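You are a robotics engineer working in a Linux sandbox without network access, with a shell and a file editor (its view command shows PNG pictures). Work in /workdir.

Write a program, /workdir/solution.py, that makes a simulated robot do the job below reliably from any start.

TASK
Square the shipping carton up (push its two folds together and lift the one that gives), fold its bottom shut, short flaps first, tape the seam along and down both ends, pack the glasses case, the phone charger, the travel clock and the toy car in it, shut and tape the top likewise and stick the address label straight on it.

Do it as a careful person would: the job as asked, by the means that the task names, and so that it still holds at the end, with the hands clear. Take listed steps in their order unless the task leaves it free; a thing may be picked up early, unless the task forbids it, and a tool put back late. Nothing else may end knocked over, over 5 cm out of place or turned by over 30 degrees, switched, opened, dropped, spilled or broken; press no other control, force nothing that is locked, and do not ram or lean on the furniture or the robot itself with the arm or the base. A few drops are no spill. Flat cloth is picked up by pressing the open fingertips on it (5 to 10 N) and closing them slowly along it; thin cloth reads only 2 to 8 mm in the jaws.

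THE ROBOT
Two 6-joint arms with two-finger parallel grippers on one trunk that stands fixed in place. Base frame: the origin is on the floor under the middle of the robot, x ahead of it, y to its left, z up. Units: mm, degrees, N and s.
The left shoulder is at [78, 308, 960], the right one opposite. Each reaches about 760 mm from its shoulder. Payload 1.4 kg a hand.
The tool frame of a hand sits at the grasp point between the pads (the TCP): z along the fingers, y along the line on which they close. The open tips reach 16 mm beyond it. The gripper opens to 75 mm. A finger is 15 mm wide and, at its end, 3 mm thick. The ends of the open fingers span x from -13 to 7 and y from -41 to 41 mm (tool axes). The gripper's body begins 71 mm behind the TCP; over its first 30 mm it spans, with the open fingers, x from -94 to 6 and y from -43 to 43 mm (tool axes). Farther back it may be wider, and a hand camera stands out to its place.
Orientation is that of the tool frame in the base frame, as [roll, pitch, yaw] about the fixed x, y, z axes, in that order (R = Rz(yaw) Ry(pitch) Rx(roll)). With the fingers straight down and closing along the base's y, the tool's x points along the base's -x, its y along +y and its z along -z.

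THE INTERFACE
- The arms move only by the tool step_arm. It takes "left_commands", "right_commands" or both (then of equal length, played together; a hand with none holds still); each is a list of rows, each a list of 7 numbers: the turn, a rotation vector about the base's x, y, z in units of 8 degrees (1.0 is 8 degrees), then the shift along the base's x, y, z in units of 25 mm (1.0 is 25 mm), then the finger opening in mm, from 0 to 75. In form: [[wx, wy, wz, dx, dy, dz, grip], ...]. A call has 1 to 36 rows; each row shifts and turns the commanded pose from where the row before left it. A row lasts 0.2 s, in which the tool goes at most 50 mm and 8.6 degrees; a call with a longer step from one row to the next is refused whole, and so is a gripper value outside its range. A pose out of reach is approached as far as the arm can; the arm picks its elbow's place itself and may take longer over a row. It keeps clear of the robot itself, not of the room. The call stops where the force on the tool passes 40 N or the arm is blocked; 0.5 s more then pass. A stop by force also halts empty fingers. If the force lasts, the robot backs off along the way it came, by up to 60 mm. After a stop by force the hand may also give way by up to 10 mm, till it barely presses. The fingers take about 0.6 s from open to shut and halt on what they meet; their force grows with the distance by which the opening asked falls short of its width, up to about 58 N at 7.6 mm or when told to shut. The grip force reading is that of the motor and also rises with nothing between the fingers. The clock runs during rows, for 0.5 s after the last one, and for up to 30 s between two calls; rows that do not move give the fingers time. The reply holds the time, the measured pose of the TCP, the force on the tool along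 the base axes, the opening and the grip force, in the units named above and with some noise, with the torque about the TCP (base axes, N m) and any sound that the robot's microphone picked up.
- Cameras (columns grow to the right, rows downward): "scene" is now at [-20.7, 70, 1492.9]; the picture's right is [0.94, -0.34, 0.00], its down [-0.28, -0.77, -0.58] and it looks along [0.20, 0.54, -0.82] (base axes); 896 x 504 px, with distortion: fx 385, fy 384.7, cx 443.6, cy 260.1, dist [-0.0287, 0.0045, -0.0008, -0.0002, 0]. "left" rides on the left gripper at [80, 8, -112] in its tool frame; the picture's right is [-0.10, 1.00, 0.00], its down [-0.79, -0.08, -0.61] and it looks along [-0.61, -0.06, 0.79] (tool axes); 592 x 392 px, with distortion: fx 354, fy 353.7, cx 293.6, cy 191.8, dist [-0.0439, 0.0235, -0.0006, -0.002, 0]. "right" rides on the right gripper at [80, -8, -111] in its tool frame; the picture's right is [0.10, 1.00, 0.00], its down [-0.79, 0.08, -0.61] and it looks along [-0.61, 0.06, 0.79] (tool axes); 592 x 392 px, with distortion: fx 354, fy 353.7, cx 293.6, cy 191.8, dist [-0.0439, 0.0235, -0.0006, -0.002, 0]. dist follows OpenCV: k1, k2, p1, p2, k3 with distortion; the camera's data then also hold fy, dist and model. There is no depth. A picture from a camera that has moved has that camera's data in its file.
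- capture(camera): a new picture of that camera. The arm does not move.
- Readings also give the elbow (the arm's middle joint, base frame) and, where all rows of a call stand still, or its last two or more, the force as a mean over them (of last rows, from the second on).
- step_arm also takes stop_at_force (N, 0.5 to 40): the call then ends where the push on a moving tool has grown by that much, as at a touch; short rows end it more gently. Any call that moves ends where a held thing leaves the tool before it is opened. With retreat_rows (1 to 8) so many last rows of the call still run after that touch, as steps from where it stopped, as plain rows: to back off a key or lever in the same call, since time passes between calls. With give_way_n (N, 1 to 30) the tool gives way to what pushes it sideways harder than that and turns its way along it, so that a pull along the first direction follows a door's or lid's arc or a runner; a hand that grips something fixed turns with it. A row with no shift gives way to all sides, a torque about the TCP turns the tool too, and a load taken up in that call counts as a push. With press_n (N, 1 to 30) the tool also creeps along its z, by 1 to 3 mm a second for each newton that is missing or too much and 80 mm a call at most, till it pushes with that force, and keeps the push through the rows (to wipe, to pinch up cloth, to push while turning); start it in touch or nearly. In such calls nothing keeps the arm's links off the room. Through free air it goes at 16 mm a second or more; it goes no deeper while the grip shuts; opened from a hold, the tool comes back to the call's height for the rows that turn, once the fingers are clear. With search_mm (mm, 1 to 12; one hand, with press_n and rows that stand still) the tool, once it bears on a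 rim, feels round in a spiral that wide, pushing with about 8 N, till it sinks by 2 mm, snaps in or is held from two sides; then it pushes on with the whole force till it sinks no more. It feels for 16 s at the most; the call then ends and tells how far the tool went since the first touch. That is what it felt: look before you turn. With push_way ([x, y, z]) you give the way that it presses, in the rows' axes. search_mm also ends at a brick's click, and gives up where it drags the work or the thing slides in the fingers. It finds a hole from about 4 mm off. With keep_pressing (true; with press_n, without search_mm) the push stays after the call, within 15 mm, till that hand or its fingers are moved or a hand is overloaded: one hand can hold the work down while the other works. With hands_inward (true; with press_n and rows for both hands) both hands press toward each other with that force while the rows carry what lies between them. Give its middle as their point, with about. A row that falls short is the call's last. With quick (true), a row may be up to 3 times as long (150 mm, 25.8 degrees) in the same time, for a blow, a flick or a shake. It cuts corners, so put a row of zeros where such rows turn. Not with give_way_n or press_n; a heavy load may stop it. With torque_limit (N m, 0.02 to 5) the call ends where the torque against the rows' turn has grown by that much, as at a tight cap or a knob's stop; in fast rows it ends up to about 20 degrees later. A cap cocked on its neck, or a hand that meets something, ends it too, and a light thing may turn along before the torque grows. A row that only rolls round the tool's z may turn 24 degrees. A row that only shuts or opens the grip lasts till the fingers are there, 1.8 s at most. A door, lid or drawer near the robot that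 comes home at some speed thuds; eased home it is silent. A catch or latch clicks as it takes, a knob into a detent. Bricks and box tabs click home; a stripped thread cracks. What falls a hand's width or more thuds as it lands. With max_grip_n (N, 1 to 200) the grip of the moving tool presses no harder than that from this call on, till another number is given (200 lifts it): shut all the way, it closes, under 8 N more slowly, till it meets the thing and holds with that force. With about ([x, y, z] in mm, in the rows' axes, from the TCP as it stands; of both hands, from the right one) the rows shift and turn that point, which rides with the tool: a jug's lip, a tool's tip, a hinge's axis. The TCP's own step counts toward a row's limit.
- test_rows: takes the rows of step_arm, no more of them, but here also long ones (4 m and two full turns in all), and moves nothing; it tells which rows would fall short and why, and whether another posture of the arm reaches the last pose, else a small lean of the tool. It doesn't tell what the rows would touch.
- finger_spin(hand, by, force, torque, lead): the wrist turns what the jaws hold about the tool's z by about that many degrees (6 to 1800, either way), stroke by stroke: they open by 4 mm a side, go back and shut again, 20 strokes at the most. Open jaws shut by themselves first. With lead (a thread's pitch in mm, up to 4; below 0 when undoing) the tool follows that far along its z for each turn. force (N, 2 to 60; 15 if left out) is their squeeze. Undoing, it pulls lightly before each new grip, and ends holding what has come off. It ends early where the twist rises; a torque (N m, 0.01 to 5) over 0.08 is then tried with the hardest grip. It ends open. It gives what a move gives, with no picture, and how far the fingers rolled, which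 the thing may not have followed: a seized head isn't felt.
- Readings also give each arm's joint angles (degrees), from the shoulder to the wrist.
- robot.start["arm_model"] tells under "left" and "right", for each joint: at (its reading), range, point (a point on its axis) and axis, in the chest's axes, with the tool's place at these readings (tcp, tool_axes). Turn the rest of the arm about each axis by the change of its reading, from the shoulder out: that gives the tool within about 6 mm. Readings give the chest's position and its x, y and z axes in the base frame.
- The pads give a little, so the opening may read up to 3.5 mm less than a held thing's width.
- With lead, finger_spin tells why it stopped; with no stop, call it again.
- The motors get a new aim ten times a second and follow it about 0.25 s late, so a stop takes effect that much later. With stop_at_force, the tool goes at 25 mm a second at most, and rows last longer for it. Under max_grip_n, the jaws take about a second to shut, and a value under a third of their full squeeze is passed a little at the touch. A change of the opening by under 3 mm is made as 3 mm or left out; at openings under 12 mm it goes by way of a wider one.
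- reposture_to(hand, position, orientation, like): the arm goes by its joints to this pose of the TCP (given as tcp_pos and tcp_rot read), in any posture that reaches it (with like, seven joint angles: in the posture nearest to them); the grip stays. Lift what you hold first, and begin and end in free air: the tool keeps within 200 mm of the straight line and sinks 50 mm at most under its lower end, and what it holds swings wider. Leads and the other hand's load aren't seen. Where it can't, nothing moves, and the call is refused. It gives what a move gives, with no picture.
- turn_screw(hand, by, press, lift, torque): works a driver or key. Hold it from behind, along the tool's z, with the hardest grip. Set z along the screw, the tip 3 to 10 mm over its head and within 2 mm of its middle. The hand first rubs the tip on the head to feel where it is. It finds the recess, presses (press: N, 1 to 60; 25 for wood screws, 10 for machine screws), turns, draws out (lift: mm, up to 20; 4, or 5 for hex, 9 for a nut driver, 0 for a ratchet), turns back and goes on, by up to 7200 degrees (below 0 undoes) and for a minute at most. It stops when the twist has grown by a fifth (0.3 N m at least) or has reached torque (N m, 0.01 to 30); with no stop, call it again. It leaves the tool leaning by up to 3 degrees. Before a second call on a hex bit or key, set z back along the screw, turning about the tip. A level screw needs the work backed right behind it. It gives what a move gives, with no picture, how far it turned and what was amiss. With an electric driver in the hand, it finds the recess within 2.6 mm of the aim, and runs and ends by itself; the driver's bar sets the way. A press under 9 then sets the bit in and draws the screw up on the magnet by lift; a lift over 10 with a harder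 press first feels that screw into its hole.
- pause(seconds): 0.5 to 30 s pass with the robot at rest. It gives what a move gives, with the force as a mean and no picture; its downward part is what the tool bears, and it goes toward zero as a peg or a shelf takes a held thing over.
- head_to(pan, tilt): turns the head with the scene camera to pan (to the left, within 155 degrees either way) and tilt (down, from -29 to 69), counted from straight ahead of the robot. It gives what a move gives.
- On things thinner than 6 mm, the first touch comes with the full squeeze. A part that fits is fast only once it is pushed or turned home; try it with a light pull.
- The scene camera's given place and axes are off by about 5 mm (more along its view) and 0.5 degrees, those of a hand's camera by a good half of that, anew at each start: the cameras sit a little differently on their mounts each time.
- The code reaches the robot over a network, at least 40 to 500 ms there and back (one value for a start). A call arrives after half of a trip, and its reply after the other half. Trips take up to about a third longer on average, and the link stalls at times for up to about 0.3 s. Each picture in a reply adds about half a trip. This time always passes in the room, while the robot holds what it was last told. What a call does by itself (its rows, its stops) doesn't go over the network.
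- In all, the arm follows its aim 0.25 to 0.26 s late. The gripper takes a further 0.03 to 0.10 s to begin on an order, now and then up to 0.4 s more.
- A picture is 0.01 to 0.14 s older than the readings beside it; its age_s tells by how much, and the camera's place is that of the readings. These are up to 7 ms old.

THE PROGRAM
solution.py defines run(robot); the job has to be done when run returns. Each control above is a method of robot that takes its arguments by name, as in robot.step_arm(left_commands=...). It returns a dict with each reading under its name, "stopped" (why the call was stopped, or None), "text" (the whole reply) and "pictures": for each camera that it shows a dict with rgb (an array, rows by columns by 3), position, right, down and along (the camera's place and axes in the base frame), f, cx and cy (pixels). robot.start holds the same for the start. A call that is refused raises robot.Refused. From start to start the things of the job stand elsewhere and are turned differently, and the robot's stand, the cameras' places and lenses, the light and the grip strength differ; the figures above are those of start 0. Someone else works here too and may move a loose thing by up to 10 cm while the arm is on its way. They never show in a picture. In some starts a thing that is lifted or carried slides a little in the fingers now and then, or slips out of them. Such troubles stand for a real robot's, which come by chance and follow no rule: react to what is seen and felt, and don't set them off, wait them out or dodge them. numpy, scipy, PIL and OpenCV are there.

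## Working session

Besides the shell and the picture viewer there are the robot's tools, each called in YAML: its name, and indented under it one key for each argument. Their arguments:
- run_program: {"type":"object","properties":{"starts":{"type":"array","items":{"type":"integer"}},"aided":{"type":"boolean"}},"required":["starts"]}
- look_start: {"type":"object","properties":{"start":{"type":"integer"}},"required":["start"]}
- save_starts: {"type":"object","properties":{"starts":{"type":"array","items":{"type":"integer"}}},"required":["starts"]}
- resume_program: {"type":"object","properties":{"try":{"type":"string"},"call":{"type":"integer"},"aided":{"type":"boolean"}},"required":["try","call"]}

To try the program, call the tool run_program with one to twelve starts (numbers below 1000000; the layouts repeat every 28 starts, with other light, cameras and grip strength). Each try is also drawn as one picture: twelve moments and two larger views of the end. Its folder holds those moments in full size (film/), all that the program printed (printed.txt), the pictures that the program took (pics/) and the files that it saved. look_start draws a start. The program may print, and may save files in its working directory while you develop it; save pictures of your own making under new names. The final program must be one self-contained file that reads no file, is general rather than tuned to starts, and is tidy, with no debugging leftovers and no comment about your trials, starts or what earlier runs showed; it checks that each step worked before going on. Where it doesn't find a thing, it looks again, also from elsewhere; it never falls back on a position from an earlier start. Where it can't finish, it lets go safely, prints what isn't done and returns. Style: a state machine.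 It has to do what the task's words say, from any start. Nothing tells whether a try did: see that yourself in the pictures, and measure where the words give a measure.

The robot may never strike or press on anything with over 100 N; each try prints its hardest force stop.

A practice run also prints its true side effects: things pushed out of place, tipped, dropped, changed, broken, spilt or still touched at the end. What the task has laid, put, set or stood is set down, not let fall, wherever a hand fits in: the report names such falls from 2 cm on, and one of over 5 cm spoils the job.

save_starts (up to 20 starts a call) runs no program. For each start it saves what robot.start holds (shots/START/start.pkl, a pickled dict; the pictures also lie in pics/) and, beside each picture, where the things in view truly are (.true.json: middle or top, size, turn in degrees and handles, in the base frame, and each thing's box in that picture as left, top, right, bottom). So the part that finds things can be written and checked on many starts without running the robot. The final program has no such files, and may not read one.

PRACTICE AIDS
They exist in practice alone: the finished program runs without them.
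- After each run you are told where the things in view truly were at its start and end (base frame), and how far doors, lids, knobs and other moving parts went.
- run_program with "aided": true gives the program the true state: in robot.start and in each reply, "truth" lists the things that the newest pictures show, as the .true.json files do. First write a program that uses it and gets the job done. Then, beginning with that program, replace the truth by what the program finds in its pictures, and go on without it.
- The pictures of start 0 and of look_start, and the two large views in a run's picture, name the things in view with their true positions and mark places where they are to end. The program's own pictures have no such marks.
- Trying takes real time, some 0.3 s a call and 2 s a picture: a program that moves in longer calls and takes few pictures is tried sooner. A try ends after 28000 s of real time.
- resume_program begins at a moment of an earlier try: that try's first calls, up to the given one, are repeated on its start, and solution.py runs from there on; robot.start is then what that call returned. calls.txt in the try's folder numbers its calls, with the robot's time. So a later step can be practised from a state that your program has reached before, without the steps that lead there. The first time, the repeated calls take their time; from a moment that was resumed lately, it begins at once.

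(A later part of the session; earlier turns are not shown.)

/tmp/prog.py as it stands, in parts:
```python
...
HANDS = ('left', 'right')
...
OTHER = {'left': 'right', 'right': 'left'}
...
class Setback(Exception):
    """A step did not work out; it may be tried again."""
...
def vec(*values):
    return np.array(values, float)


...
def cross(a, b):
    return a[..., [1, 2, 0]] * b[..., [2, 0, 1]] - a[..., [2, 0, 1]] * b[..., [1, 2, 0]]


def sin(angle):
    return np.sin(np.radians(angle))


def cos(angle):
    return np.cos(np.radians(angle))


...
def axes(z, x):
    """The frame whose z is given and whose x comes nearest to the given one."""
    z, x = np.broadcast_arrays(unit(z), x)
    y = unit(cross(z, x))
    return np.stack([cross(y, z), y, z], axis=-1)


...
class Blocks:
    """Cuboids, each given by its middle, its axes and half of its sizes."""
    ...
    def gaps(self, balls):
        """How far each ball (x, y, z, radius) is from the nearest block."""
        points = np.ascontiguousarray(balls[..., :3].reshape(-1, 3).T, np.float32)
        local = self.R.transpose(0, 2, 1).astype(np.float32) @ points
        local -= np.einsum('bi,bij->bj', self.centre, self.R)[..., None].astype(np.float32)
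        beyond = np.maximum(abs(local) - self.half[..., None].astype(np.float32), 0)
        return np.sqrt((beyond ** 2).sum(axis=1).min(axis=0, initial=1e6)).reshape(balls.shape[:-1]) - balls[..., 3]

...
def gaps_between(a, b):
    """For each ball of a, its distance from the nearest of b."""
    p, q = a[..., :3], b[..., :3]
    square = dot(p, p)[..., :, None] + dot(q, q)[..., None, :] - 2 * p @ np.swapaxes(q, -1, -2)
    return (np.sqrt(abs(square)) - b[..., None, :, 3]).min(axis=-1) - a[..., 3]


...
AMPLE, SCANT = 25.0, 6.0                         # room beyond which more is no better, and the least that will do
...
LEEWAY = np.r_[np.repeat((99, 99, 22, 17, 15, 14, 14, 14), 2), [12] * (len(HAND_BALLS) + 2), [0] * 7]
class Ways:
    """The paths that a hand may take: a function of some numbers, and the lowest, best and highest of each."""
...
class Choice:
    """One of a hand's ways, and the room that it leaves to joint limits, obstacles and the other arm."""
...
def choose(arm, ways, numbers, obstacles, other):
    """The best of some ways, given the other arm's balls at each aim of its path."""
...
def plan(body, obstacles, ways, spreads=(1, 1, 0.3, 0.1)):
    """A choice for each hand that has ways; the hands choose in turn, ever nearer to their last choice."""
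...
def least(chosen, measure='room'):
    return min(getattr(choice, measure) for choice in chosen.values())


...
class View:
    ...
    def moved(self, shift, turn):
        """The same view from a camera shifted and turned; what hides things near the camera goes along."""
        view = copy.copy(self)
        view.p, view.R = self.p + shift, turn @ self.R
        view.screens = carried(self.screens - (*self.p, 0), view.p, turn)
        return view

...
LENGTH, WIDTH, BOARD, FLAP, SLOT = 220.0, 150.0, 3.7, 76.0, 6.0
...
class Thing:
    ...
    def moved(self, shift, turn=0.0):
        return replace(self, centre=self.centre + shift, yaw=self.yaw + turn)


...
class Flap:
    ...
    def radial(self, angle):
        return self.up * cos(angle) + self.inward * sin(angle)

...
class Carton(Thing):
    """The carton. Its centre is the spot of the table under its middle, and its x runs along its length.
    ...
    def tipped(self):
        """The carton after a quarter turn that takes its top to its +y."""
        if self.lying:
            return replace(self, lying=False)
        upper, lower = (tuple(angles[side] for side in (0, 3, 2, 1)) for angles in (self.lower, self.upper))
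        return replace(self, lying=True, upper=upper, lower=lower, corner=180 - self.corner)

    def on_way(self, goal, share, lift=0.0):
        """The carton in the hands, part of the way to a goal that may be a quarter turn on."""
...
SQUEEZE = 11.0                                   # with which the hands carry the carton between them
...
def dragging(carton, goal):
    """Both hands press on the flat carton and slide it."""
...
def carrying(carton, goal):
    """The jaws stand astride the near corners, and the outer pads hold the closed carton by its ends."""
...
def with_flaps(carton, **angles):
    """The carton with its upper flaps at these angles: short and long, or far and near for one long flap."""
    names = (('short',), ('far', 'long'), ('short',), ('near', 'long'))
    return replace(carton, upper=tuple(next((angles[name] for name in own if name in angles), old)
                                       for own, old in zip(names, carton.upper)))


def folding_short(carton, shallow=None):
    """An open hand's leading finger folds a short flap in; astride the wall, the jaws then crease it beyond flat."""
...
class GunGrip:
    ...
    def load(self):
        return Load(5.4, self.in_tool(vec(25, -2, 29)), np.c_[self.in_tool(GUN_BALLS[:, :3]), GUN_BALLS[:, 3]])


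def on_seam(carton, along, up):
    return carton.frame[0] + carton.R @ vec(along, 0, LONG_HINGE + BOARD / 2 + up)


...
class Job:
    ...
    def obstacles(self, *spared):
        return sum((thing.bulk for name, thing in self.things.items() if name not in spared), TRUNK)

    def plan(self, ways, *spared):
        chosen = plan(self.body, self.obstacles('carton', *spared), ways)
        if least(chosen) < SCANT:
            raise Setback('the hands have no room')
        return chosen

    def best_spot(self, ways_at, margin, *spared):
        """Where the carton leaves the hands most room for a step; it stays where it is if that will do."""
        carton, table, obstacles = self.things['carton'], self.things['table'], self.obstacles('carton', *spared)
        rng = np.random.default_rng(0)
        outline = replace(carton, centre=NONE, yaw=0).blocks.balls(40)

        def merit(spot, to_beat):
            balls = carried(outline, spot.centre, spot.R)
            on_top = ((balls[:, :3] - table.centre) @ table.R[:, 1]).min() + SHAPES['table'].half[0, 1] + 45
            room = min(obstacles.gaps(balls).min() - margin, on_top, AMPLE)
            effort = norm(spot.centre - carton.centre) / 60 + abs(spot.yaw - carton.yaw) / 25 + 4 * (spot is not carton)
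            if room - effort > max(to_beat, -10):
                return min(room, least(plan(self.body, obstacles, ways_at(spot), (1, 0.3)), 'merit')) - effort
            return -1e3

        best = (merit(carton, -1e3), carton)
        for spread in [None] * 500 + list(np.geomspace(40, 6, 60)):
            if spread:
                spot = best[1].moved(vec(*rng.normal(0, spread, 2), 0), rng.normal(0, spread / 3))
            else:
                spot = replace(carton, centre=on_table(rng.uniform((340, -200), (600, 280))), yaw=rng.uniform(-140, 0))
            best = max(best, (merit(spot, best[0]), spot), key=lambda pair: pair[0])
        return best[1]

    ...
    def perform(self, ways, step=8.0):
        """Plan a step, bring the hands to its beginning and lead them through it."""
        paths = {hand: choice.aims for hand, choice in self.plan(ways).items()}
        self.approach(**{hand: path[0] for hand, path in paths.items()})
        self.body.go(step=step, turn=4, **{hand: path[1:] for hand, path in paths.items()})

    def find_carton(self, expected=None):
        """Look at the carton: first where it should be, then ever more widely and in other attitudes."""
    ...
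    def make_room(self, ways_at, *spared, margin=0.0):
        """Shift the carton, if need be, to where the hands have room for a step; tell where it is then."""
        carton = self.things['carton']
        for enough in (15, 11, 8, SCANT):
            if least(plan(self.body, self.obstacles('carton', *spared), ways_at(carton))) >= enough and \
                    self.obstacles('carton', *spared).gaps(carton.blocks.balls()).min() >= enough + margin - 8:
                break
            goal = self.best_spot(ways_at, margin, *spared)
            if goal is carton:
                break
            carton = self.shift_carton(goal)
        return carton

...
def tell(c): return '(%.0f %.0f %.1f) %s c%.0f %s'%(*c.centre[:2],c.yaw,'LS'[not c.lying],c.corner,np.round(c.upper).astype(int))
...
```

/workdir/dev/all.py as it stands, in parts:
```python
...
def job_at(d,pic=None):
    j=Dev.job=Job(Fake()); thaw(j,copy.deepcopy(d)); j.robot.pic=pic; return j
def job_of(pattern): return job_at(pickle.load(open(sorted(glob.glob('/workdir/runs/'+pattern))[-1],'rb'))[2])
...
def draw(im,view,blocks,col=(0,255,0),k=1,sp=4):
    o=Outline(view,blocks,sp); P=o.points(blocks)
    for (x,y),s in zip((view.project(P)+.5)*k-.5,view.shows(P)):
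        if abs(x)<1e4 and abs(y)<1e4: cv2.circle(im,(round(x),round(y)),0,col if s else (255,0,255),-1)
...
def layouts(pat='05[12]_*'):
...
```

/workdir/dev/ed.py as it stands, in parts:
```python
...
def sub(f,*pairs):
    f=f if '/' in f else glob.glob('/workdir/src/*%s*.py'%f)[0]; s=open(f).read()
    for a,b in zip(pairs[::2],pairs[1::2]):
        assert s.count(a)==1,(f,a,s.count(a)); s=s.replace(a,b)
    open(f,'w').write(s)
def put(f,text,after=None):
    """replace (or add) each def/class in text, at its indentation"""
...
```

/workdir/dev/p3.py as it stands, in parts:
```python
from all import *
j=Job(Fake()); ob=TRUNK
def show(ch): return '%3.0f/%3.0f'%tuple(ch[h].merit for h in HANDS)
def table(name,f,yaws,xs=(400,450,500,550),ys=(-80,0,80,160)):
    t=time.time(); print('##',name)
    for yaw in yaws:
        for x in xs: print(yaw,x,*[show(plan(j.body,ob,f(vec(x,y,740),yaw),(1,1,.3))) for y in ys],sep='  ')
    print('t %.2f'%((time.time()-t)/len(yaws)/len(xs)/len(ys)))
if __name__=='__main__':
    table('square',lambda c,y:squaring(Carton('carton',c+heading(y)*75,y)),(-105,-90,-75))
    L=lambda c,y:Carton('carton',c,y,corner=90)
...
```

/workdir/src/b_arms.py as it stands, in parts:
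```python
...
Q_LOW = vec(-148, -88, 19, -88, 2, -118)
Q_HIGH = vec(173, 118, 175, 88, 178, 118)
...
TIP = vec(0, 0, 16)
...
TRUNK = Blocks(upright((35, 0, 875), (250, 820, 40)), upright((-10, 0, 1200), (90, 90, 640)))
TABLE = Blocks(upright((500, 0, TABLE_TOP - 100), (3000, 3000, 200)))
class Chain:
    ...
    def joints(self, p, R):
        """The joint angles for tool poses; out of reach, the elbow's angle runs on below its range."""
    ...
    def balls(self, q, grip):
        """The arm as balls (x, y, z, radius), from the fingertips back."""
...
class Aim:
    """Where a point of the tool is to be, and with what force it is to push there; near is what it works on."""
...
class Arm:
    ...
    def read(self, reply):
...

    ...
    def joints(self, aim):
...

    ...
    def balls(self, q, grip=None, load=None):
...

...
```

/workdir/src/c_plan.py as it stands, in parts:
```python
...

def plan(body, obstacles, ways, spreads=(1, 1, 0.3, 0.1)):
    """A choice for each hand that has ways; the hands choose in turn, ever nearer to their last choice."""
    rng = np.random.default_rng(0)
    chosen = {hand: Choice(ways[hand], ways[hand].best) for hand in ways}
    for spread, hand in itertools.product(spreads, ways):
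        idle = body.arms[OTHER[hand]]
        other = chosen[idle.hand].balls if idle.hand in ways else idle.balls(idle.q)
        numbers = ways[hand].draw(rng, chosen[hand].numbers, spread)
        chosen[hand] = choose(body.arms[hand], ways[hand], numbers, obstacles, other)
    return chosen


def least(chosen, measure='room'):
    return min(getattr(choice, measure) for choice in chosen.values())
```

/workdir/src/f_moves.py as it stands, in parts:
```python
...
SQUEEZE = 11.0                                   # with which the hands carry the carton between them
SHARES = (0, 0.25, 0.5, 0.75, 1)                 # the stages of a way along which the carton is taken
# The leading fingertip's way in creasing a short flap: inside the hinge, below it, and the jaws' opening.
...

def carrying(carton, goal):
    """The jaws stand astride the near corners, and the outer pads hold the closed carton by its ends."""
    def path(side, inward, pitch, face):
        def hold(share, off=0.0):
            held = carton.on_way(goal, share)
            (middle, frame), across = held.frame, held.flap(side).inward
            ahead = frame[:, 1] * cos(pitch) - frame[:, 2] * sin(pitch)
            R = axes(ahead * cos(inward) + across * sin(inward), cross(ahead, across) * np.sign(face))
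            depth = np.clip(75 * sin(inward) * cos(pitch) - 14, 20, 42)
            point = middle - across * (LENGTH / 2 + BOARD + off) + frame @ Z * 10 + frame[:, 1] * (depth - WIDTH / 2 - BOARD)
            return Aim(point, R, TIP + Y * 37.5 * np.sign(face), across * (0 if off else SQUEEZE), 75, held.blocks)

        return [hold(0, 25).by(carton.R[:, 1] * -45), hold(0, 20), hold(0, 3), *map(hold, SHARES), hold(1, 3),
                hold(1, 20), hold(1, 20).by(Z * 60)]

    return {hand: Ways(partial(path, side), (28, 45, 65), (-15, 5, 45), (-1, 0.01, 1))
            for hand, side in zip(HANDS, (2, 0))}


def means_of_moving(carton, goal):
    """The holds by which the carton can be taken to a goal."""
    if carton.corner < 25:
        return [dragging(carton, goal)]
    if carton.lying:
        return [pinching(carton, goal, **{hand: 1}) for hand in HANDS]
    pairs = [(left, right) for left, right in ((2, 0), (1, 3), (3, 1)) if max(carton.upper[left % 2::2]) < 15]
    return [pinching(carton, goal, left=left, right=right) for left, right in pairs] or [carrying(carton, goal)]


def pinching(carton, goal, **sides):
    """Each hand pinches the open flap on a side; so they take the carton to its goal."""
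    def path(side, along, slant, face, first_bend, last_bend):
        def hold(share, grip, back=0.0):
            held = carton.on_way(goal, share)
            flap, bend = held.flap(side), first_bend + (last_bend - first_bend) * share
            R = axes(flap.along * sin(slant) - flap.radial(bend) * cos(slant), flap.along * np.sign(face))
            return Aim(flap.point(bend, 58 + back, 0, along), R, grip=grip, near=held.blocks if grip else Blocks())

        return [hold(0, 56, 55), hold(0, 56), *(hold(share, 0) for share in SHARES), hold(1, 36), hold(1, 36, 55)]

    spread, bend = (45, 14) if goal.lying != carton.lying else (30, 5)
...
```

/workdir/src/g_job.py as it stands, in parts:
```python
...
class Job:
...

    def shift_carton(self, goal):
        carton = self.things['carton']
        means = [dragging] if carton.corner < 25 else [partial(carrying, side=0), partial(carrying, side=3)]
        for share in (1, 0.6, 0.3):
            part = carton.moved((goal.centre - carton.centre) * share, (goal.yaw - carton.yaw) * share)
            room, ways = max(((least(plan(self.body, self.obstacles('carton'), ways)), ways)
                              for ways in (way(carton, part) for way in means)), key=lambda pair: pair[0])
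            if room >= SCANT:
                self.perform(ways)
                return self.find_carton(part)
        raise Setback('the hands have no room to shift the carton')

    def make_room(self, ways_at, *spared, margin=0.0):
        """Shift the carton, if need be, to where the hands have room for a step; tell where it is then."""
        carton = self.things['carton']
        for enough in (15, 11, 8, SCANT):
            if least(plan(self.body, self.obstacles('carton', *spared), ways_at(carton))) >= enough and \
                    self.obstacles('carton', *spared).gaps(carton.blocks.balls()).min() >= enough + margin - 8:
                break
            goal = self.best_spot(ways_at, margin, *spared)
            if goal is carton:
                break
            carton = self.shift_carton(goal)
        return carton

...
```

```bash
cd /workdir && cat dev/build.py dev/hooks.py dev/all.py dev/ed.py dev/L dev/film.py dev/mock.py dev/mock_eyes.py; ls runs | tail -30; ls dev | tr '\n' ' '
```

```text
# build.py final | build.py [STOP=a,b] [FILM=a,b] [RESUME=runs/x/sNNNN_state.pkl] [FIRST=state] [STRICT=0] [X=dev/extra.py]
import sys,glob
src='\n\n'.join(open(f).read() for f in sorted(glob.glob('/workdir/src/*.py')))
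src=src.replace('\n\n\n    # ---','\n\n    # ---')
if sys.argv[1:]!=['final']:
    o=dict(a.split('=') for a in sys.argv[1:])
    src+='\nSTOP=%r; FILM=%r; RESUME=%r; FIRST=%r; STRICT=%s\n'%(o.get('STOP','').split(','),[f for f in o.get('FILM','').split(',') if f],o.get('RESUME') and '/workdir/'+glob.glob(o['RESUME'])[0],o.get('FIRST'),o.get('STRICT','1'))
    src+='TRUTH=%s\n'%o.get('TRUTH',0)+open('/workdir/dev/hooks.py').read()+(open(o['X']).read() if 'X' in o else '')
compile(src,'solution.py','exec'); open('/workdir/solution.py','w').write(src)
# appended to the sources in development builds: logging, saving and resuming
import pickle,time,traceback,os
np.set_printoptions(precision=1,suppress=True,linewidth=220)
class Dev: truth=None; log=None; n=0; t=0; T={}; job=None; shots=None; tn={}
def say(*a):
    if Dev.log is None: Dev.log=open('log.txt','w')
    print(*[('%.1f'%x if isinstance(x,float) else x) for x in a],file=Dev.log,flush=True)
class Spy:
    def __init__(s,robot): s.r=robot; s.start=robot.start; s.Refused=robot.Refused
    def __getattr__(s,name):
        def call(**k):
            Dev.n+=1; r=getattr(s.r,name)(**k); Dev.t=r.get('time_s',Dev.t); Dev.truth=r.get('truth')
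            for t in r.get('truth') or []: n=t['name'].replace('shipping carton','C'); Dev.T[n]=t; Dev.tn[n]=Dev.n
            odd=[l[:260] for l in r['text'].split('\n') if l and not l.startswith(('taken','time_s','chest','head p','left joints allow','right joints allow')+tuple(h+'_'+k for h in HANDS for k in ('tcp','force:','wrist','width','gripper_f','joint','elbow','mean')))]
            if odd: say('  >>',Dev.n,*odd)
            if name=='capture':
                Dev.shots=Dev.shots or open('shots.pkl','wb'); c=k['camera']
                pickle.dump((Dev.n,c,r['pictures'][c],freeze(),r.get('truth')),Dev.shots); Dev.shots.flush()
            return r
        return call
def freeze():
    j=Dev.job; return dict(arms=j.body.arms,eyes={k:v for k,v in j.eyes.__dict__.items() if k not in('robot','body')},job={k:v for k,v in j.__dict__.items() if k not in('robot','body','eyes')})
def thaw(j,d):
    for h in HANDS: j.body.arms[h].__dict__.update(d['arms'][h].__dict__)
    j.eyes.__dict__.update(d['eyes']); j.__dict__.update(d['job'])
def truth():
    T={n:t for n,t in Dev.T.items() if Dev.tn[n]==Dev.n}
    return ' '.join('%s=%.0f'%(''.join('k' if w=='back' else w[0] for w in n.split()[1:]),t['now']) for n,t in sorted(T.items()) if 'now' in t and abs(t['now'])>2.5 and abs(t['now']-90.5)>1.5 and n not in('C back wall','C left wall'))+(' C=%s,%s,%s'%(vec(*T['C']['centre']),T['C']['yaw'],T['C']['tilt']) if 'C' in T else '')
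_move=Body.move
def move(self,left=None,right=None,**k):
    st=[f.name for f in traceback.extract_stack()[-7:-1] if f.name!='move']; P=[[p] if isinstance(p,Aim) else list(p or []) for p in (left,right)]; left,right=P
    if max(map(len,P))>1 and 'travel' not in st and any(n in st for n in FILM):
        for i in range(max(map(len,P))):
            r=move(self,*[p and p[min(i,len(p)-1)] for p in P],**k)
            if r: break
        return r
    r=_move(self,left,right,**k)
    if 'travel' not in st and 'settle' not in st:
        say('  %d %s'%(Dev.n,[n for n in st if n not in('go','reach')][-1]),*['%s e%s F%s w%.0f'%(a.hand[0],a.miss().round(),a.force.round(),a.width) for a,p in zip(self.arms.values(),(left,right)) if p],truth())
        if FILM and any(n in st for n in FILM): self.robot.capture(camera='scene')
    return r
Body.move=move
def tell(c): return '(%.0f %.0f %.1f) %s c%.0f %s'%(*c.centre[:2],c.yaw,'LS'[not c.lying],c.corner,np.round(c.upper).astype(int))
_match=match_carton
def match_carton(view,g,*a):
    c,sh=_match(view,g,*a); e=''
    if Dev.tn.get('C')==Dev.n: k=1 if any(c.lower) else 3; e='err %s %.1f'%(((c.flap(k).hinge+c.flap(k,-1).hinge)/2-Dev.T['C']['centre']).round(),c.yaw-Dev.T['C']['yaw'])
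    say('  seen',Dev.n,tell(g),'->',tell(c),'%.2f'%sh,e,truth().split(' C=')[0]); return c,sh
def brief(ch): return ' '.join('%s %.0f/%.0f %s'%(h[0],c.room,c.merit,c.numbers.round().astype(int)) for h,c in ch.items())
def spy(cls,name,show):
    f=getattr(cls,name)
    def g(*a,**k): r=f(*a,**k); say('  '+name,show(r)); return r
    setattr(cls,name,g)
spy(Job,'plan',brief); spy(Body,'feel',lambda r:[round(float(v.sum()),1) for v in r.values()])
def register():
    import sys,types
    m=sys.modules.setdefault('prog',types.ModuleType('prog'))
    for c in (Chain,Arm,Aim,Load,Thing,Carton,Blocks,View,Flap): c.__module__='prog'; setattr(m,c.__name__,c)
register()
def run(robot):
    robot=Spy(robot)
    if 'left_tcp_pos' not in robot.start: robot.start=robot.pause(seconds=0.5)
    job=Dev.job=Job(robot); state=job.look_round
    if RESUME:
        n,name,d=pickle.load(open(RESUME,'rb')); thaw(job,d); state=getattr(job,FIRST or name); Dev.n+=n
    while state and state.__name__ not in STOP:
        pickle.dump((Dev.n,state.__name__,freeze()),open('s%04d_%s.pkl'%(Dev.n,state.__name__),'wb')); say('==',state.__name__,Dev.n,'t',Dev.t,'cpu',time.process_time())
        try: state=job.step(state) if hasattr(job,'step') and not STRICT else state()
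        except Exception as e: say(traceback.format_exc()[-700:] if not isinstance(e,Setback) else 'SETBACK %s'%e); print('failed in',state.__name__,e); return
    name=state.__name__ if state else 'end'; pickle.dump((Dev.n,name,freeze()),open('s%04d_%s.pkl'%(Dev.n,name),'wb')); say('== stop',name,Dev.n,Dev.t)
    try: 'extra' in globals() and extra(job)
    except Exception as e: say(traceback.format_exc()[-700:]); print('extra failed',e)
# the program's sources in one namespace
import glob,sys,pickle,json,time
open('/tmp/prog.py','w').write('\n\n'.join(open(f).read() for f in sorted(glob.glob('/workdir/src/*.py')))+'\nSTOP=FILM=[];RESUME=None;TRUTH=0\n'+open('/workdir/dev/hooks.py').read())
exec(compile(open('/tmp/prog.py').read(),'/tmp/prog.py','exec')); Dev.log=sys.stdout
def shots(run):
    f=open(run+'/shots.pkl','rb'); out=[]
    try:
        while 1: out.append(pickle.load(f))
    except EOFError: return out
class Fake:
    class Refused(Exception): pass
    start=pickle.load(open('/workdir/shots/27/start.pkl','rb'))
    def capture(s,camera): return {'pictures':{camera:s.pic}}
def job_at(d,pic=None):
    j=Dev.job=Job(Fake()); thaw(j,copy.deepcopy(d)); j.robot.pic=pic; return j
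def job_of(pattern): return job_at(pickle.load(open(sorted(glob.glob('/workdir/runs/'+pattern))[-1],'rb'))[2])
np.set_printoptions(precision=1,suppress=True,linewidth=200)
def draw(im,view,blocks,col=(0,255,0),k=1,sp=4):
    o=Outline(view,blocks,sp); P=o.points(blocks)
    for (x,y),s in zip((view.project(P)+.5)*k-.5,view.shows(P)):
        if abs(x)<1e4 and abs(y)<1e4: cv2.circle(im,(round(x),round(y)),0,col if s else (255,0,255),-1)
def big(rgb,k=1): return cv2.resize(np.ascontiguousarray(rgb[...,::-1]),None,fx=k,fy=k,interpolation=cv2.INTER_CUBIC)
def tile(ims,cols,out='/tmp/m.png'):
    ims=list(ims)
    while len(ims)%cols: ims.append(ims[0]*0)
    cv2.imwrite(out,np.vstack([np.hstack(ims[i:i+cols]) for i in range(0,len(ims),cols)]))
TRUE={'tray':'lost property tray','feeder':'label feeder','label':'address label','gun':'red tape gun','case':'glasses case','charger':'phone charger','clock':'travel clock','car':'toy car'}

def layouts(pat='05[12]_*'):
    for run in sorted(glob.glob('/workdir/runs/'+pat),key=lambda r:int(r.split('start')[1])):
        s=int(run.split('start')[1]); f='/workdir/runs/layout%02d.pkl'%s
        if not os.path.exists(f):
            S=shots(run); j=job_at(S[-1][3]); T={t['name']:t for e in S[::-1] for t in e[4]}
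            for n,t in TRUE.items():
                if t in T: j.things[n]=Thing(n,on_table(T[t]['centre']),T[t]['yaw'])
            pickle.dump({n:(t.centre,t.yaw) for n,t in j.things.items()},open(f,'wb'))
    for f in sorted(glob.glob('/workdir/runs/layout*.pkl')):
        j=Dev.job=Job(Fake()); j.things={n:(Carton if n=='carton' else Thing)(n,*t) for n,t in pickle.load(open(f,'rb')).items()}
        for a in j.body.arms.values(): a.q=PARKED.copy(); a.forget()
        yield int(f[-6:-4]),j
def brief(ch): return ' '.join('%s %.0f/%.0f %s'%(h[0],c.room,c.merit,c.numbers.round().astype(int)) for h,c in ch.items())
def where(c): return '(%.0f %.0f %.0f)'%(*c.centre[:2],c.yaw)
import glob
def sub(f,*pairs):
    f=f if '/' in f else glob.glob('/workdir/src/*%s*.py'%f)[0]; s=open(f).read()
    for a,b in zip(pairs[::2],pairs[1::2]):
        assert s.count(a)==1,(f,a,s.count(a)); s=s.replace(a,b)
    open(f,'w').write(s)
def put(f,text,after=None):
    """replace (or add) each def/class in text, at its indentation"""
    import re
    f=f if '/' in f else glob.glob('/workdir/src/*%s*.py'%f)[0]; L=open(f).read().rstrip('\n').split('\n')
    N=text.strip('\n').split('\n'); ind=len(N[0])-len(N[0].lstrip())
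    def spans(L):
        out={}
        for i,l in enumerate(L):
            m=re.match(' {%d}(def|class) (\\w+)'%ind,l)
            if m:
                a=i
                while a and L[a-1].strip().startswith('@'): a-=1
                b=i+1
                while b<len(L) and (not L[b].strip() or len(L[b])-len(L[b].lstrip())>ind): b+=1
                while not L[b-1].strip(): b-=1
                out.setdefault(m[2],[]).append((a,b))
        return out
    for name,((a,b),) in spans(N).items():
        S=spans(L)
        if name in S: assert len(S[name])==1,name; (c,d),=S[name]; L[c:d]=N[a:b]
        else: d=S[after][-1][1] if after else len(L); L[d:d]=['']*(1 if ind else 2)+N[a:b]
        after=name
    open(f,'w').write('\n'.join(L)+'\n')
#!/bin/bash
cat $(ls -d /workdir/runs/[0-9]*${1:+start$1}/ | tail -1)log.txt | cut -c1-${2:-170}
# film.py run first last [size] [scale] [camera]: crops round the carton of the pictures that a run took
exec(open('/workdir/dev/all.py').read())
run=sorted(glob.glob('/workdir/runs/'+sys.argv[1]))[-1]; a,b=map(int,sys.argv[2:4]); o=sys.argv[4:]
size=int(o[0]) if o else 130; k=float(o[1]) if o[1:] else 1.2; cam=o[2] if o[2:] else 'scene'; ims=[]; at=None
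for e in shots(run):
    if a<=e[0]<=b and e[1] in cam:
        if e[1]=='scene':
            j=job_at(e[3],e[2]); at=at if at is not None else j.eyes.view().project(j.things['carton'].frame[0]).astype(int); x,y=at
            im=big(np.pad(e[2]['rgb'],((size,size),(size,size),(0,0)))[y+size//8:y+2*size-size//8,x:x+2*size],k)
        else: im=big(e[2]['rgb'],k)
        cv2.putText(im,str(e[0]),(3,14),0,.5,(0,255,255)); ims.append(im)
tile(ims,min(len(ims),1300//ims[0].shape[1]))
# dry run of solution.py from a layout, on a robot that simply follows its rows: mock.py layouts [first state]
import sys,pickle,os,glob,time,traceback
exec(compile(open('/workdir/solution.py').read(),'solution.py','exec'))
class Mock:
    class Refused(Exception): pass
    def __init__(s): s.start=pickle.load(open('/workdir/shots/27/start.pkl','rb')); s.S=dict(s.start,text='',stopped=None); s.t=0
    def step_arm(s,**k):
        for h in HANDS:
            rows=k.get(h+'_commands')
            if rows is None: continue
            assert 1<=len(rows)<=36; n=len(rows)
            for r in rows: assert len(r)==7 and 0<=r[6]<=75 and norm(vec(*r[3:6]))*25<=50 and norm(vec(*r[:3]))*8<=8.6,r
            a=Dev.job.body.arms[h]; q=a.joints(a.aim); p,R=a.nominal.pose(q+a.lag)
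            if joint_room(q)<0: print('  !! joint limit',h,q,[f.name for f in traceback.extract_stack()[1:-3]])
            s.S[h+'_tcp_pos']=p; s.S[h+'_tcp_rot']=Rotation.from_matrix(R).as_euler('xyz',degrees=True); s.S[h+'_width']=r[6]
        s.t+=n*.2+.8; return dict(s.S)
    def capture(s,camera): return {'text':'','pictures':{camera:s.start['pictures'][camera]}}
    def __getattr__(s,n): return lambda **k: dict(s.S)
exec(open('/workdir/dev/mock_eyes.py').read())
Dev.log=open('/tmp/mock.log','w')
for n in ([int(f[-6:-4]) for f in sorted(glob.glob('/workdir/runs/layout*.pkl'))] if sys.argv[1]=='all' else map(int,sys.argv[1].split(','))):
    j=Dev.job=Job(Mock()); j.things={k:(Carton if k=='carton' else Thing)(k,*t) for k,t in pickle.load(open('/workdir/runs/layout%02d.pkl'%n,'rb')).items()}
    j.park(); state=j.square_up; out=Dev.out=[]; t=time.time(); say('#### layout',n)
    try:
        while state and state.__name__ not in STOP and len(out)<150: out.append('|'+''.join(w[0] for w in state.__name__.split('_'))); say('==',state.__name__); pickle.dump(freeze(),open('/tmp/mock_%d_%s.pkl'%(n,state.__name__),'wb')); state=state()
    except Setback as e: out.append('SETBACK %s'%e)
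    print(n,' '.join(out),'sim %.0f cpu %.0f'%(j.robot.t,time.time()-t),flush=True)
match_carton=lambda view,c,*a:(c,1)
_plan=Job.plan; _shift=Job.shift_carton
def _p(self,*a,**k): r=_plan(self,*a,**k); Dev.out.append('%.0f'%least(r)); return r
def _s(self,g): Dev.out.append('>(%.0f %.0f %.0f)'%(*g.centre[:2],g.yaw)); return _shift(self,g)
Job.plan=_p; Job.shift_carton=_s
052_start4
052_start5
052_start6
052_start7
052_start8
052_start9
053_start2
053_start27
053_start8
054_start2
055_start2
056_start2
057_start27
058_start27
059_start27
060_start27
layout01.pkl
layout02.pkl
layout03.pkl
layout04.pkl
layout05.pkl
layout06.pkl
layout07.pkl
layout08.pkl
layout09.pkl
layout10.pkl
layout11.pkl
layout12.pkl
layout13.pkl
layout27.pkl
L __pycache__ all.py build.py cam.py crop.py e18.py e22.py e23.py e31.py e33.py e36.py e39.py e40.py e42.py e48.py ed.py film.py gunlib.py hooks.py k1.py k10.py k2.py k3.py k4.py k5.py k6.py k7.py k8.py k9.py kin.py last.sh lg.sh mock.py mock_eyes.py mont.py motion.py p1.py p2.py p3.py p4.py p5.py plane.py shape.py surv.py surv2.py surv3.py surv4.py t1.py t2.py t3.py v1.py v2.py vk.py x1.py x_data.py xlib.py ylib.py 
```

View /workdir/start0/pics/000_scene.png

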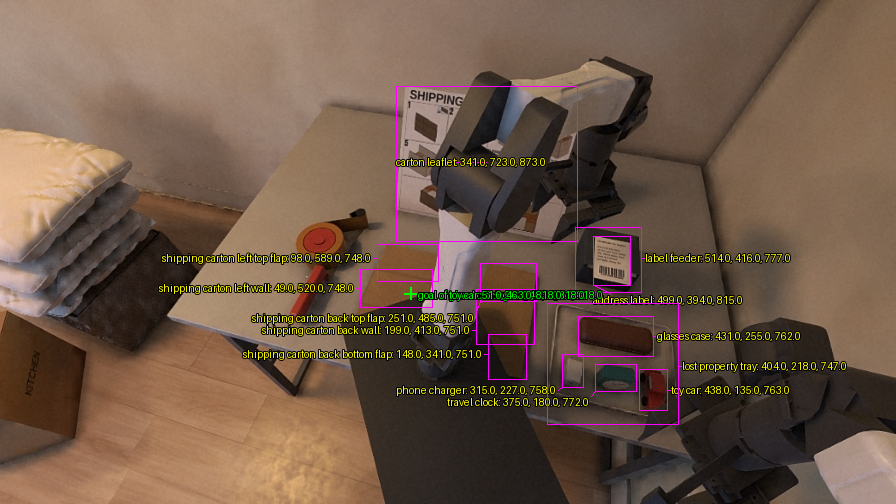

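```bash
cd /workdir && cat dev/x1.py dev/p5.py; ls runs/053_start27 runs/058_start27 runs/060_start27; dev/L 27 | tail -40
```

```text
def astride(c,wall,g,pitch):
    f=c.flap(wall); v=c.R[:,1]; ahead=v*cos(pitch)-Z*sin(pitch); z=ahead*cos(g)+f.inward*sin(g); R=axes(z,-Z*cos(pitch)-v*sin(pitch))
    s=np.sign(dot(R[...,1],-f.inward)); spot=c.frame[0]-f.inward*113.7-v*(78.7-75*sin(g)+14)+Z*10
    return [Aim(spot-f.inward*off,R,TIP+Y*37.5*np.reshape(s,np.shape(g)),f.inward*F,75) for off,F in ((25,0),(3,0),(0,10))]
def variants(job,c):
    for g in (45,30,60):
        ch=plan(job.body,job.obstacles('carton'),{h:Ways(partial(astride,c(),w),(g,g,g),(0,10,40)) for h,w in zip(HANDS,(2,0))}); say('---',brief(ch))
        if least(ch)>3: yield {h:k.aims for h,k in ch.items()}
def extra(job):
    b=job.body
    for P in variants(job,lambda:job.things['carton']):
        job.approach(**{h:p[0] for h,p in P.items()})
        b.go(step=8,**{h:p[1:] for h,p in P.items()}); job.robot.capture(camera='scene')
        b.go(step=8,**{h:b.arms[h].aim.by(Z*30) for h in P}); job.robot.capture(camera='scene')
        b.go(rest=8,**{h:b.arms[h].aim for h in P})
        b.go(step=8,**{h:[b.arms[h].aim.by(-Z*29),p[1],p[0]] for h,p in P.items()}); job.find_carton()
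from p3 import *
S=lambda c,y,**k:Carton('carton',c,y,False,90,**k); shut=(90,)*4
for sl in (42,48,54):
  print(sl); g=GunGrip(sl)
  for x in (420,470,520):
    out=[]
    for y in (-100,0,100,180):
      r=[]
      for yaw in range(-66,0,6):
        ch=[plan(j.body,ob,taping(S(vec(x,y,740),yaw,lower=lo),g),(1,1,.3)) for lo in ((0,)*4,shut)]; r.append((min(map(least,ch)),yaw,*map(least,ch),ch[0]['left'].numbers[0],ch[1]['left'].numbers[0]))
      out.append('yaw%3d %3.0f %3.0f b%2.0f %2.0f'%max(r)[1:])
    print(x,*out,sep=' | ')
runs/053_start27:
calls.txt
film
film.png
log.txt
pics
printed.txt
s0000_look_round.pkl
s0003_calibrate.pkl
s0047_square_up.pkl
s0117_tip_over.pkl
s0131_fold_short_flaps.pkl
s0139_end.pkl
s0139_fold_long_flaps.pkl
shots.pkl
solution.py

runs/058_start27:
calls.txt
film
film.png
log.txt
pics
printed.txt
s0117_tip_over.pkl
s0121_tip.pkl
s0171_tip.pkl
shots.pkl
solution.py

runs/060_start27:
calls.txt
film
film.png
log.txt
pics
printed.txt
s0171_tip_over.pkl
shots.pkl
solution.py
== stop tip_over 171 0
--- l 25/24 [45 21] r 25/25 [45 10]
  175 extra l e[-0. -5.  2.] F[-3. 10.  2.] w75 r e[-4.  5.  4.] F[ 1. -9.  0.] w75  C=[405.  43. 866.],-80.0,90
  177 extra l e[-2. -5.  3.] F[-2.  7. -3.] w75 r e[-5.  5.  4.] F[ 2. -8. -2.] w75  C=[404.  43. 897.],-80.0,90
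  179 extra l e[-2. -5.  3.] F[-1.  9. -4.] w75 r e[-5.  5.  4.] F[ 1. -8. -1.] w75  C=[404.  43. 897.],-80.0,91
  180 extra l e[ 1. -2.  3.] F[ 2.  0. -1.] w75 r e[-1. -1.  3.] F[ 1.  0. -2.] w75  C=[405.  43. 866.],-81.0,90
  seen 183 (476 56 -78.9) S c90 [90 91 90 90] -> (475 55 -79.7) S c90 [90 91 90 90] 0.93 err [-5. -2.  1.] 1.3 
--- l 25/24 [30 22] r 25/25 [30 10]
  190 extra l e[ 1. -4.  1.] F[-3. 11.  1.] w75 r e[-2.  7.  6.] F[  1. -10.   1.] w75  C=[406.  44. 867.],-81.0,90
  192 extra l e[-0. -4.  2.] F[-1.  7. -3.] w75 r e[-3.  7.  7.] F[ 3. -8. -2.] w75  C=[404.  44. 897.],-81.0,90
  194 extra l e[-0. -4.  2.] F[-2.  7. -2.] w75 r e[-4.  7.  7.] F[ 1. -8. -2.] w75  C=[404.  44. 898.],-81.0,92
  195 extra l e[1. 0. 3.] F[ 1. -0. -0.] w75 r e[-1.  0.  3.] F[ 2.  2. -3.] w75  C=[405.  43. 866.],-81.0,90
  seen 198 (475 55 -79.7) S c90 [90 91 90 90] -> (476 55 -79.9) S c90 [90 91 90 90] 0.94 err [-5. -2.  1.] 1.1 
--- l 25/25 [60 16] r 25/25 [60 10]
  205 extra l e[-1. -4.  3.] F[-3.  9. -2.] w75 r e[-2.  4.  5.] F[  1. -10.  -1.] w75  C=[406.  43. 867.],-81.0,90
  207 extra l e[-4. -5.  4.] F[-1.  8. -3.] w75 r e[-2.  5.  6.] F[ 1. -8. -2.] w75  C=[404.  42. 898.],-80.0,90
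  209 extra l e[-4. -5.  4.] F[-2.  8. -2.] w75 r e[-2.  5.  6.] F[ 1. -8. -2.] w75  C=[404.  42. 898.],-80.0,90
  210 extra l e[-0. -2.  2.] F[ 2. -0. -2.] w75 r e[ 3. -2.  3.] F[ 2.  0. -1.] w75  C=[406.  42. 866.],-80.0,90
  seen 213 (476 55 -79.9) S c90 [90 91 90 90] -> (476 54 -79.2) S c90 [90 91 90 90] 0.96 err [-5. -2.  1.] 0.8 
```

```bash
cd /workdir && cat dev/p3.py dev/p4.py; cat >> dev/all.py <<'EOF'
def why(j,ch,ob):
    out=[]
    for h,c in ch.items():
        arm=j.body.arms[h]; L=[]
        for k,a in enumerate(c.aims):
            q=arm.joints(a); b=arm.balls(q,a.grip,c.ways.load)
            for n,v in (('lo',(q-Q_LOW)*(3,3,.9,3,3,3)),('hi',(Q_HIGH-q)*3),('near',a.near.gaps(b[:len(LEEWAY)])+LEEWAY),('tab',TABLE.gaps(b[:len(LEEWAY)])+LEEWAY),('ob',ob.gaps(b)))+((('arm',gaps_between(b,ch[OTHER[h]].balls[k])-6),) if len(ch)>1 else ()):
                L.append((v.min(),n,v.argmin(),k))
        L.sort(); seen=[]
        for v,n,i,k in L:
            if n not in [s[1] for s in seen] and v<25 and len(seen)<3: seen.append((v,n,i,k))
        out.append('%s%s '%(h[0],c.numbers.round().astype(int))+' '.join('%.0f:%s%d@%d'%s for s in seen))
    return ' | '.join(out)
EOF
cat > /tmp/a.py <<'EOF'
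exec(open('/workdir/dev/all.py').read())
n,j=next(layouts()); ob=TRUNK; shut=(90,)*4
for x in (440,490,540):
  for y,yaw in ((-100,-60),(0,-45),(0,-70),(0,-90),(120,-30),(120,-60),(120,-80)):
    c=Carton('carton',vec(x,y,740),yaw,False,90,shut); ch=plan(j.body,ob,carrying(c,c.tipped())); print(x,y,yaw,why(j,ch,ob))
EOF
python3 /tmp/a.py
```

```text
from all import *
j=Job(Fake()); ob=TRUNK
def show(ch): return '%3.0f/%3.0f'%tuple(ch[h].merit for h in HANDS)
def table(name,f,yaws,xs=(400,450,500,550),ys=(-80,0,80,160)):
    t=time.time(); print('##',name)
    for yaw in yaws:
        for x in xs: print(yaw,x,*[show(plan(j.body,ob,f(vec(x,y,740),yaw),(1,1,.3))) for y in ys],sep='  ')
    print('t %.2f'%((time.time()-t)/len(yaws)/len(xs)/len(ys)))
if __name__=='__main__':
    table('square',lambda c,y:squaring(Carton('carton',c+heading(y)*75,y)),(-105,-90,-75))
    L=lambda c,y:Carton('carton',c,y,corner=90)
    table('tip',lambda c,y:carrying(L(c,y),L(c,y).tipped(),0),(-90,-70))
from all import *
for s,j in layouts():
    c=j.things['carton']; t=time.time(); ob=j.obstacles('carton'); g=j.best_spot(squaring,0)
    print(s,where(c),where(g),'gap %.0f'%ob.gaps(g.blocks.balls()).min(),brief(plan(j.body,ob,squaring(g))),'| drag %.0f'%least(plan(j.body,ob,dragging(c,g))),end=' | ')
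    c=replace(g,corner=90).moved(g.R@vec(-75,10,0)); print(brief(plan(j.body,ob,carrying(c,c.tipped(),0))),'%.1fs'%(time.time()-t))
440 -100 -60 l[45  5  0] -11:ob29@0 22:lo3@1 | r[28 -1  0] -69:hi3@10 -69:lo3@0
440 0 -45 l[45  5  0] -11:ob29@0 21:hi4@0 | r[29 -4  0] -93:lo2@10 -60:hi3@10
440 0 -70 l[44 14  0] -4:ob28@0 -1:hi2@0 17:lo3@1 | r[42  1  0] -53:hi3@10 -52:lo3@0 20:ob32@0
440 0 -90 l[65 17  0] 20:hi2@0 | r[65 17  0] 20:hi2@0
440 120 -30 l[47 11  0] -11:ob29@0 16:hi4@0 | r[35 -9  0] -114:lo3@0 -77:hi5@4 -30:tab32@0
440 120 -60 l[34 20  0] -11:ob28@0 -10:hi2@1 | r[47 -8  0] -68:lo2@10 -19:hi3@10
440 120 -80 l[65 14  0] 4:hi2@0 | r[64  9  0] 6:lo2@10
490 -100 -60 l[41 14  0]  | r[29 -3  0] -84:lo2@10 -62:hi3@10
490 0 -45 l[34 13  0] 23:ob28@0 | r[44  2  0] -106:lo2@10 -103:hi3@10 12:tab30@0
490 0 -70 l[38 14  0]  | r[45 -4  0] -63:lo2@10 -42:hi3@10
490 0 -90 l[65 10  0] 7:lo3@0 7:hi3@10 | r[64 10 -1] 6:hi3@10 6:lo3@0
490 120 -30 l[43 14  0]  | r[ 33 -15   0] -121:lo2@10 -120:hi5@4 -42:tab32@0
490 120 -60 l[28 17  0] 12:hi2@0 13:ob27@0 | r[ 43 -15   0] -86:lo3@0 -2:hi3@10 21:tab27@0
490 120 -80 l[63  9  0] 4:hi3@10 5:lo3@0 23:ob32@0 | r[65 -1  0] -19:lo2@10
540 -100 -60 l[45 11  0]  | r[40  7  0] -103:hi3@10 -102:lo2@10
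540 0 -45 l[45 11  0]  | r[ 32 -11   0] -113:lo5@3 -104:hi5@4 -34:tab32@0
540 0 -70 l[44 14  0]  | r[ 40 -10   0] -83:lo3@0 -21:hi3@10
540 0 -90 l[63  1  0] -20:lo3@0 -3:hi3@10 | r[64  1 -1] -20:lo3@0 -2:hi3@10
540 120 -30 l[43  6  0]  | r[ 28 -15   0] -150:lo2@10 -133:hi5@4 -42:tab32@0
540 120 -60 l[29 11  0] 23:hi2@0 | r[ 32 -15   0] -121:lo2@10 6:hi3@10 18:tab27@0
540 120 -80 l[62  4  0] -22:lo3@0 -22:hi3@10 | r[ 64 -11   0] -37:lo3@0
```

```bash
cd /workdir && cat > /tmp/e.py <<'EOF'
import sys; sys.path.insert(0,'/workdir/dev')
from ed import *
sub('moves',"SHARES = (0, 0.25, 0.5, 0.75, 1)                 # the stages of a way along which the carton is taken",
"# The stages of a way along which the carton is taken: the share of the way, and the lift.\nSTAGES = (0, 0), (0, 10), (0.25, 10), (0.5, 10), (0.75, 10), (1, 10), (1, 0)")
put('moves','''
def carrying(carton, goal):
    """The jaws stand astride two edges, and the outer pads hold the stiff carton by its ends."""
    def path(side, inward, pitch, face):
        def hold(share, lift, off=0.0):
            held = carton.on_way(goal, share, lift)
            middle, frame = held.frame
            across, (_, away, up) = held.flap(side).inward, frame.T * (-1 if carton.lying else 1)
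            ahead = away * cos(pitch) - up * sin(pitch)
            R = axes(ahead * cos(inward) + across * sin(inward), cross(ahead, across) * np.sign(face))
            depth = np.clip(75 * sin(inward) * cos(pitch) - 14, 20, 42)
            point = middle - across * (LENGTH / 2 + BOARD + off) + away * (depth - WIDTH / 2 - BOARD)
            return Aim(point, R, TIP + Y * 37.5 * np.sign(face), across * (0 if off else SQUEEZE), 75, held.blocks)

        return [hold(0, 0, 30), hold(0, 0, 3), *(hold(*stage) for stage in STAGES), hold(1, 0, 3), hold(1, 0, 25)]

    return {hand: Ways(partial(path, side), (28, 45, 65), (-45, 0, 45), (-1, 0.01, 1))
            for hand, side in zip(HANDS, (2, 0))}


def pinching(carton, goal, **sides):
    """Each hand pinches the open flap on a side; so they take the carton to its goal."""
    def path(side, along, slant, face, first_bend, last_bend):
        def hold(share, lift, grip=0, back=0.0):
            held = carton.on_way(goal, share, lift)
            flap, bend = held.flap(side), carton.upper[side] + first_bend + (last_bend - first_bend) * share
            R = axes(flap.along * sin(slant) - flap.radial(bend) * cos(slant), flap.along * np.sign(face))
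            return Aim(flap.point(bend, 58 + back, 0, along), R, grip=grip, near=held.blocks if grip else Blocks())

        return [hold(0, 0, 56, 55), hold(0, 0, 56), hold(0, 0), *(hold(*stage) for stage in STAGES),
                hold(1, 0, 40), hold(1, 0, 40, 50)]

    spread, bend = (45, 14) if goal.lying != carton.lying else (30, 5)
    return {hand: Ways(partial(path, side), (-spread, 0, spread), (-55, 0, 55), (-1, 0.01, 1), *[(-bend, 0, bend)] * 2)
            for hand, side in sides.items()}


def means_of_moving(carton, goal):
    """The holds by which the carton can be taken to a goal."""
    if carton.corner < 25:
        return [dragging(carton, goal)]
    pinches = [{hand: 1} for hand in HANDS] if carton.lying else [dict(zip(HANDS, pair)) for pair in ((2, 0), (1, 3))]
    means = [pinching(carton, goal, **sides) for sides in pinches if all(carton.upper[s] < 15 for s in sides.values())]
    if not carton.slack and (goal.lying or not means):
        means.append(carrying(carton, goal))
    return means


def tipping(carton):
    return means_of_moving(carton, carton.tipped())
''')
put('plan','''
def plan(body, obstacles, ways, spreads=(1, 1, 0.3, 0.1)):
    """A choice for each hand that has ways; the hands choose in turn, ever nearer to their last choice.

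    Of a list of such ways, the best is taken.
    """
    if isinstance(ways, list):
        return max((plan(body, obstacles, one, spreads) for one in ways), key=lambda chosen: least(chosen, 'merit'))
    rng = np.random.default_rng(0)
    chosen = {hand: Choice(ways[hand], ways[hand].best) for hand in ways}
    for spread, hand in itertools.product(spreads, ways):
        idle = body.arms[OTHER[hand]]
        other = chosen[idle.hand].balls if idle.hand in ways else idle.balls(idle.q)
        numbers = ways[hand].draw(rng, chosen[hand].numbers, spread)
        chosen[hand] = choose(body.arms[hand], ways[hand], numbers, obstacles, other)
    return chosen
''')
put('job','''
    def shift_carton(self, goal):
        carton = self.things['carton']
        for share in (1, 0.6, 0.3):
            part = carton.moved((goal.centre - carton.centre) * share, (goal.yaw - carton.yaw) * share)
            ways = means_of_moving(carton, replace(part, corner=goal.corner))
            if least(plan(self.body, self.obstacles('carton'), ways)) >= SCANT:
                self.perform(ways)
                return self.find_carton(replace(part, corner=goal.corner))
        raise Setback('the hands have no room to shift the carton')

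    def fold_short_flaps(self):
        carton = self.things['carton']
        for beyond in (3, 8, 15, 25):
            if abs(carton.corner - 90) > 3:
                self.things['carton'] = replace(carton, corner=90)
                goal = self.best_spot(folding_short, 0)
                self.things['carton'] = carton
                carton = self.shift_carton(replace(goal, corner=90 + beyond * np.sign(90 - carton.corner)))
        carton = self.make_room(folding_short)
        self.perform(folding_short(carton))
        self.find_carton(with_flaps(carton, short=84))
        return self.fold_long_flaps
''')
EOF
python3 /tmp/e.py; cat > /tmp/a.py <<'EOF'
exec(open('/workdir/dev/all.py').read())
n,j=next(layouts()); ob=TRUNK; shut=(90,)*4
C=lambda x,y,yaw:Carton('carton',vec(x,y,740),yaw,False,90,shut)
for x in (420,450,480,510):
    print(x,*['%d,%d:%3.0f/%3.0f'%(y,yaw,least(plan(j.body,ob,tipping(C(x,y,yaw)))),least(plan(j.body,ob,tipping(C(x,y,yaw).tipped())))) for y,yaw in ((-90,-90),(-90,-100),(0,-90),(0,-80),(90,-90),(90,-80),(160,-75))])
for a in ((490,-100,-60),(490,0,-45),(490,120,-30)):
    print(why(j,plan(j.body,ob,means_of_moving(C(*a),C(450,a[1]/2,-90))),ob))
EOF
python3 /tmp/a.py; python3 dev/build.py && python3 dev/mock.py 27,2,8
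```

```text
420 -90,-90: 22/  6 -90,-100: 25/  8 0,-90: 25/  5 0,-80: 13/ 15 90,-90: 21/  6 90,-80: 24/ 15 160,-75: 17/  9
450 -90,-90: 14/ 20 -90,-100: 19/ 21 0,-90: 25/ 15 0,-80:  1/ 20 90,-90: 14/ 19 90,-80: 20/ 22 160,-75:  3/ 24
480 -90,-90:  2/ 21 -90,-100:  4/ 22 0,-90: 25/ 21 0,-80:-21/ 24 90,-90:  3/ 21 90,-80:  5/ 23 160,-75:-11/ 25
510 -90,-90:-12/ 18 -90,-100:-11/ 21 0,-90: 17/ 17 0,-80:-23/ 23 90,-90:-12/ 17 90,-80:-12/ 23 160,-75:-20/ 21
l[45 16  0]  | r[46 18  0] 
l[45 16  0]  | r[46 16  0] 
l[42 29  0]  | r[36 14  0] 
27 |su >(501 -56 -87) 25 17 |to >(510 15 -38) SETBACK the hands have no room to shift the carton sim 85 cpu 15
2 |su 17 |to 24 |fsf >(461 176 -80) 25 22 |flf sim 132 cpu 15
8 |su 17 |to 20 |fsf 22 |flf sim 116 cpu 1
```

```bash
cd /workdir && cat > /tmp/e.py <<'EOF'
import sys; sys.path.insert(0,'/workdir/dev')
from ed import *
sub('job',"        raise Setback('the hands have no room to shift the carton')","        return carton",
"""            goal = self.best_spot(ways_at, margin, *spared)
            if goal is carton:
                break
            carton = self.shift_carton(goal)
""","""            goal = self.best_spot(carton, ways_at, margin, *spared)
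            if goal is carton or self.shift_carton(goal) is carton:
                break
            carton = self.things['carton']
""","def best_spot(self, ways_at,","def best_spot(self, carton, ways_at,",
"carton, table, obstacles = self.things['carton'], self.things['table'],","table, obstacles = self.things['table'],",
"""                self.things['carton'] = replace(carton, corner=90)
                goal = self.best_spot(folding_short, 0)
                self.things['carton'] = carton
""","""                goal = self.best_spot(replace(carton, corner=90), folding_short, 0)
""")
EOF
python3 /tmp/e.py; cat > /tmp/a.py <<'EOF'
exec(open('/workdir/dev/all.py').read())
for j in (job_at(pickle.load(open('/tmp/mock_27_tip_over.pkl','rb'))),*[job_of('053_start%d/s011*tip*'%s) for s in (27,2,8)]):
    c=j.things['carton']; ob=j.obstacles('carton'); print(tell(c))
    for w in tipping(c): print('  ',why(j,plan(j.body,ob,w),ob))
EOF
python3 /tmp/a.py
```

```text
(496 18 -86.7) L c85 [0 0 0 0]
   l[ -5 -28  -1 -10  13] 8:hi5@11 8:lo3@0 8:near15@10
   r[ 18  48   0 -13  11] 2:near22@10 13:lo2@11 15:hi5@11
(492 4 -88.9) L c85 [0 0 0 0]
   l[-17 -31  -1 -12  12] 10:lo2@11 10:near15@10 13:hi5@11
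   r[-26  31   1 -13  12] 10:near15@1 12:lo3@0 23:ob32@0
(486 192 -57.8) L c85 [0 0 0 0]
   l[ 18 -32   0 -12   6] 24:near6@10
   r[ 0 49  0 -1 14] -122:lo2@11 -3:near22@1
(464 203 -76.0) L c85 [0 0 0 0]
   l[ -7 -19   0 -12  10] 20:hi2@0 21:near6@10 21:lo2@11
   r[-27  55   1   4  14] -36:lo2@11 4:near20@1 10:hi5@11
```

```bash
cd /workdir && sed -i 's/hold(0, 0, 56, 55)/hold(0, 0, 56, 45)/; s/hold(1, 0, 40, 50)/hold(1, 0, 40, 42)/' src/f_moves.py && python3 dev/build.py && python3 dev/mock.py 27 && python3 dev/build.py RESUME='runs/053_start27/s0117*' FILM=perform
```

```text
27 |su >(501 -56 -87) 25 17 |to >(505 18 -37) 9 |fsf 22 |flf sim 126 cpu 19
```

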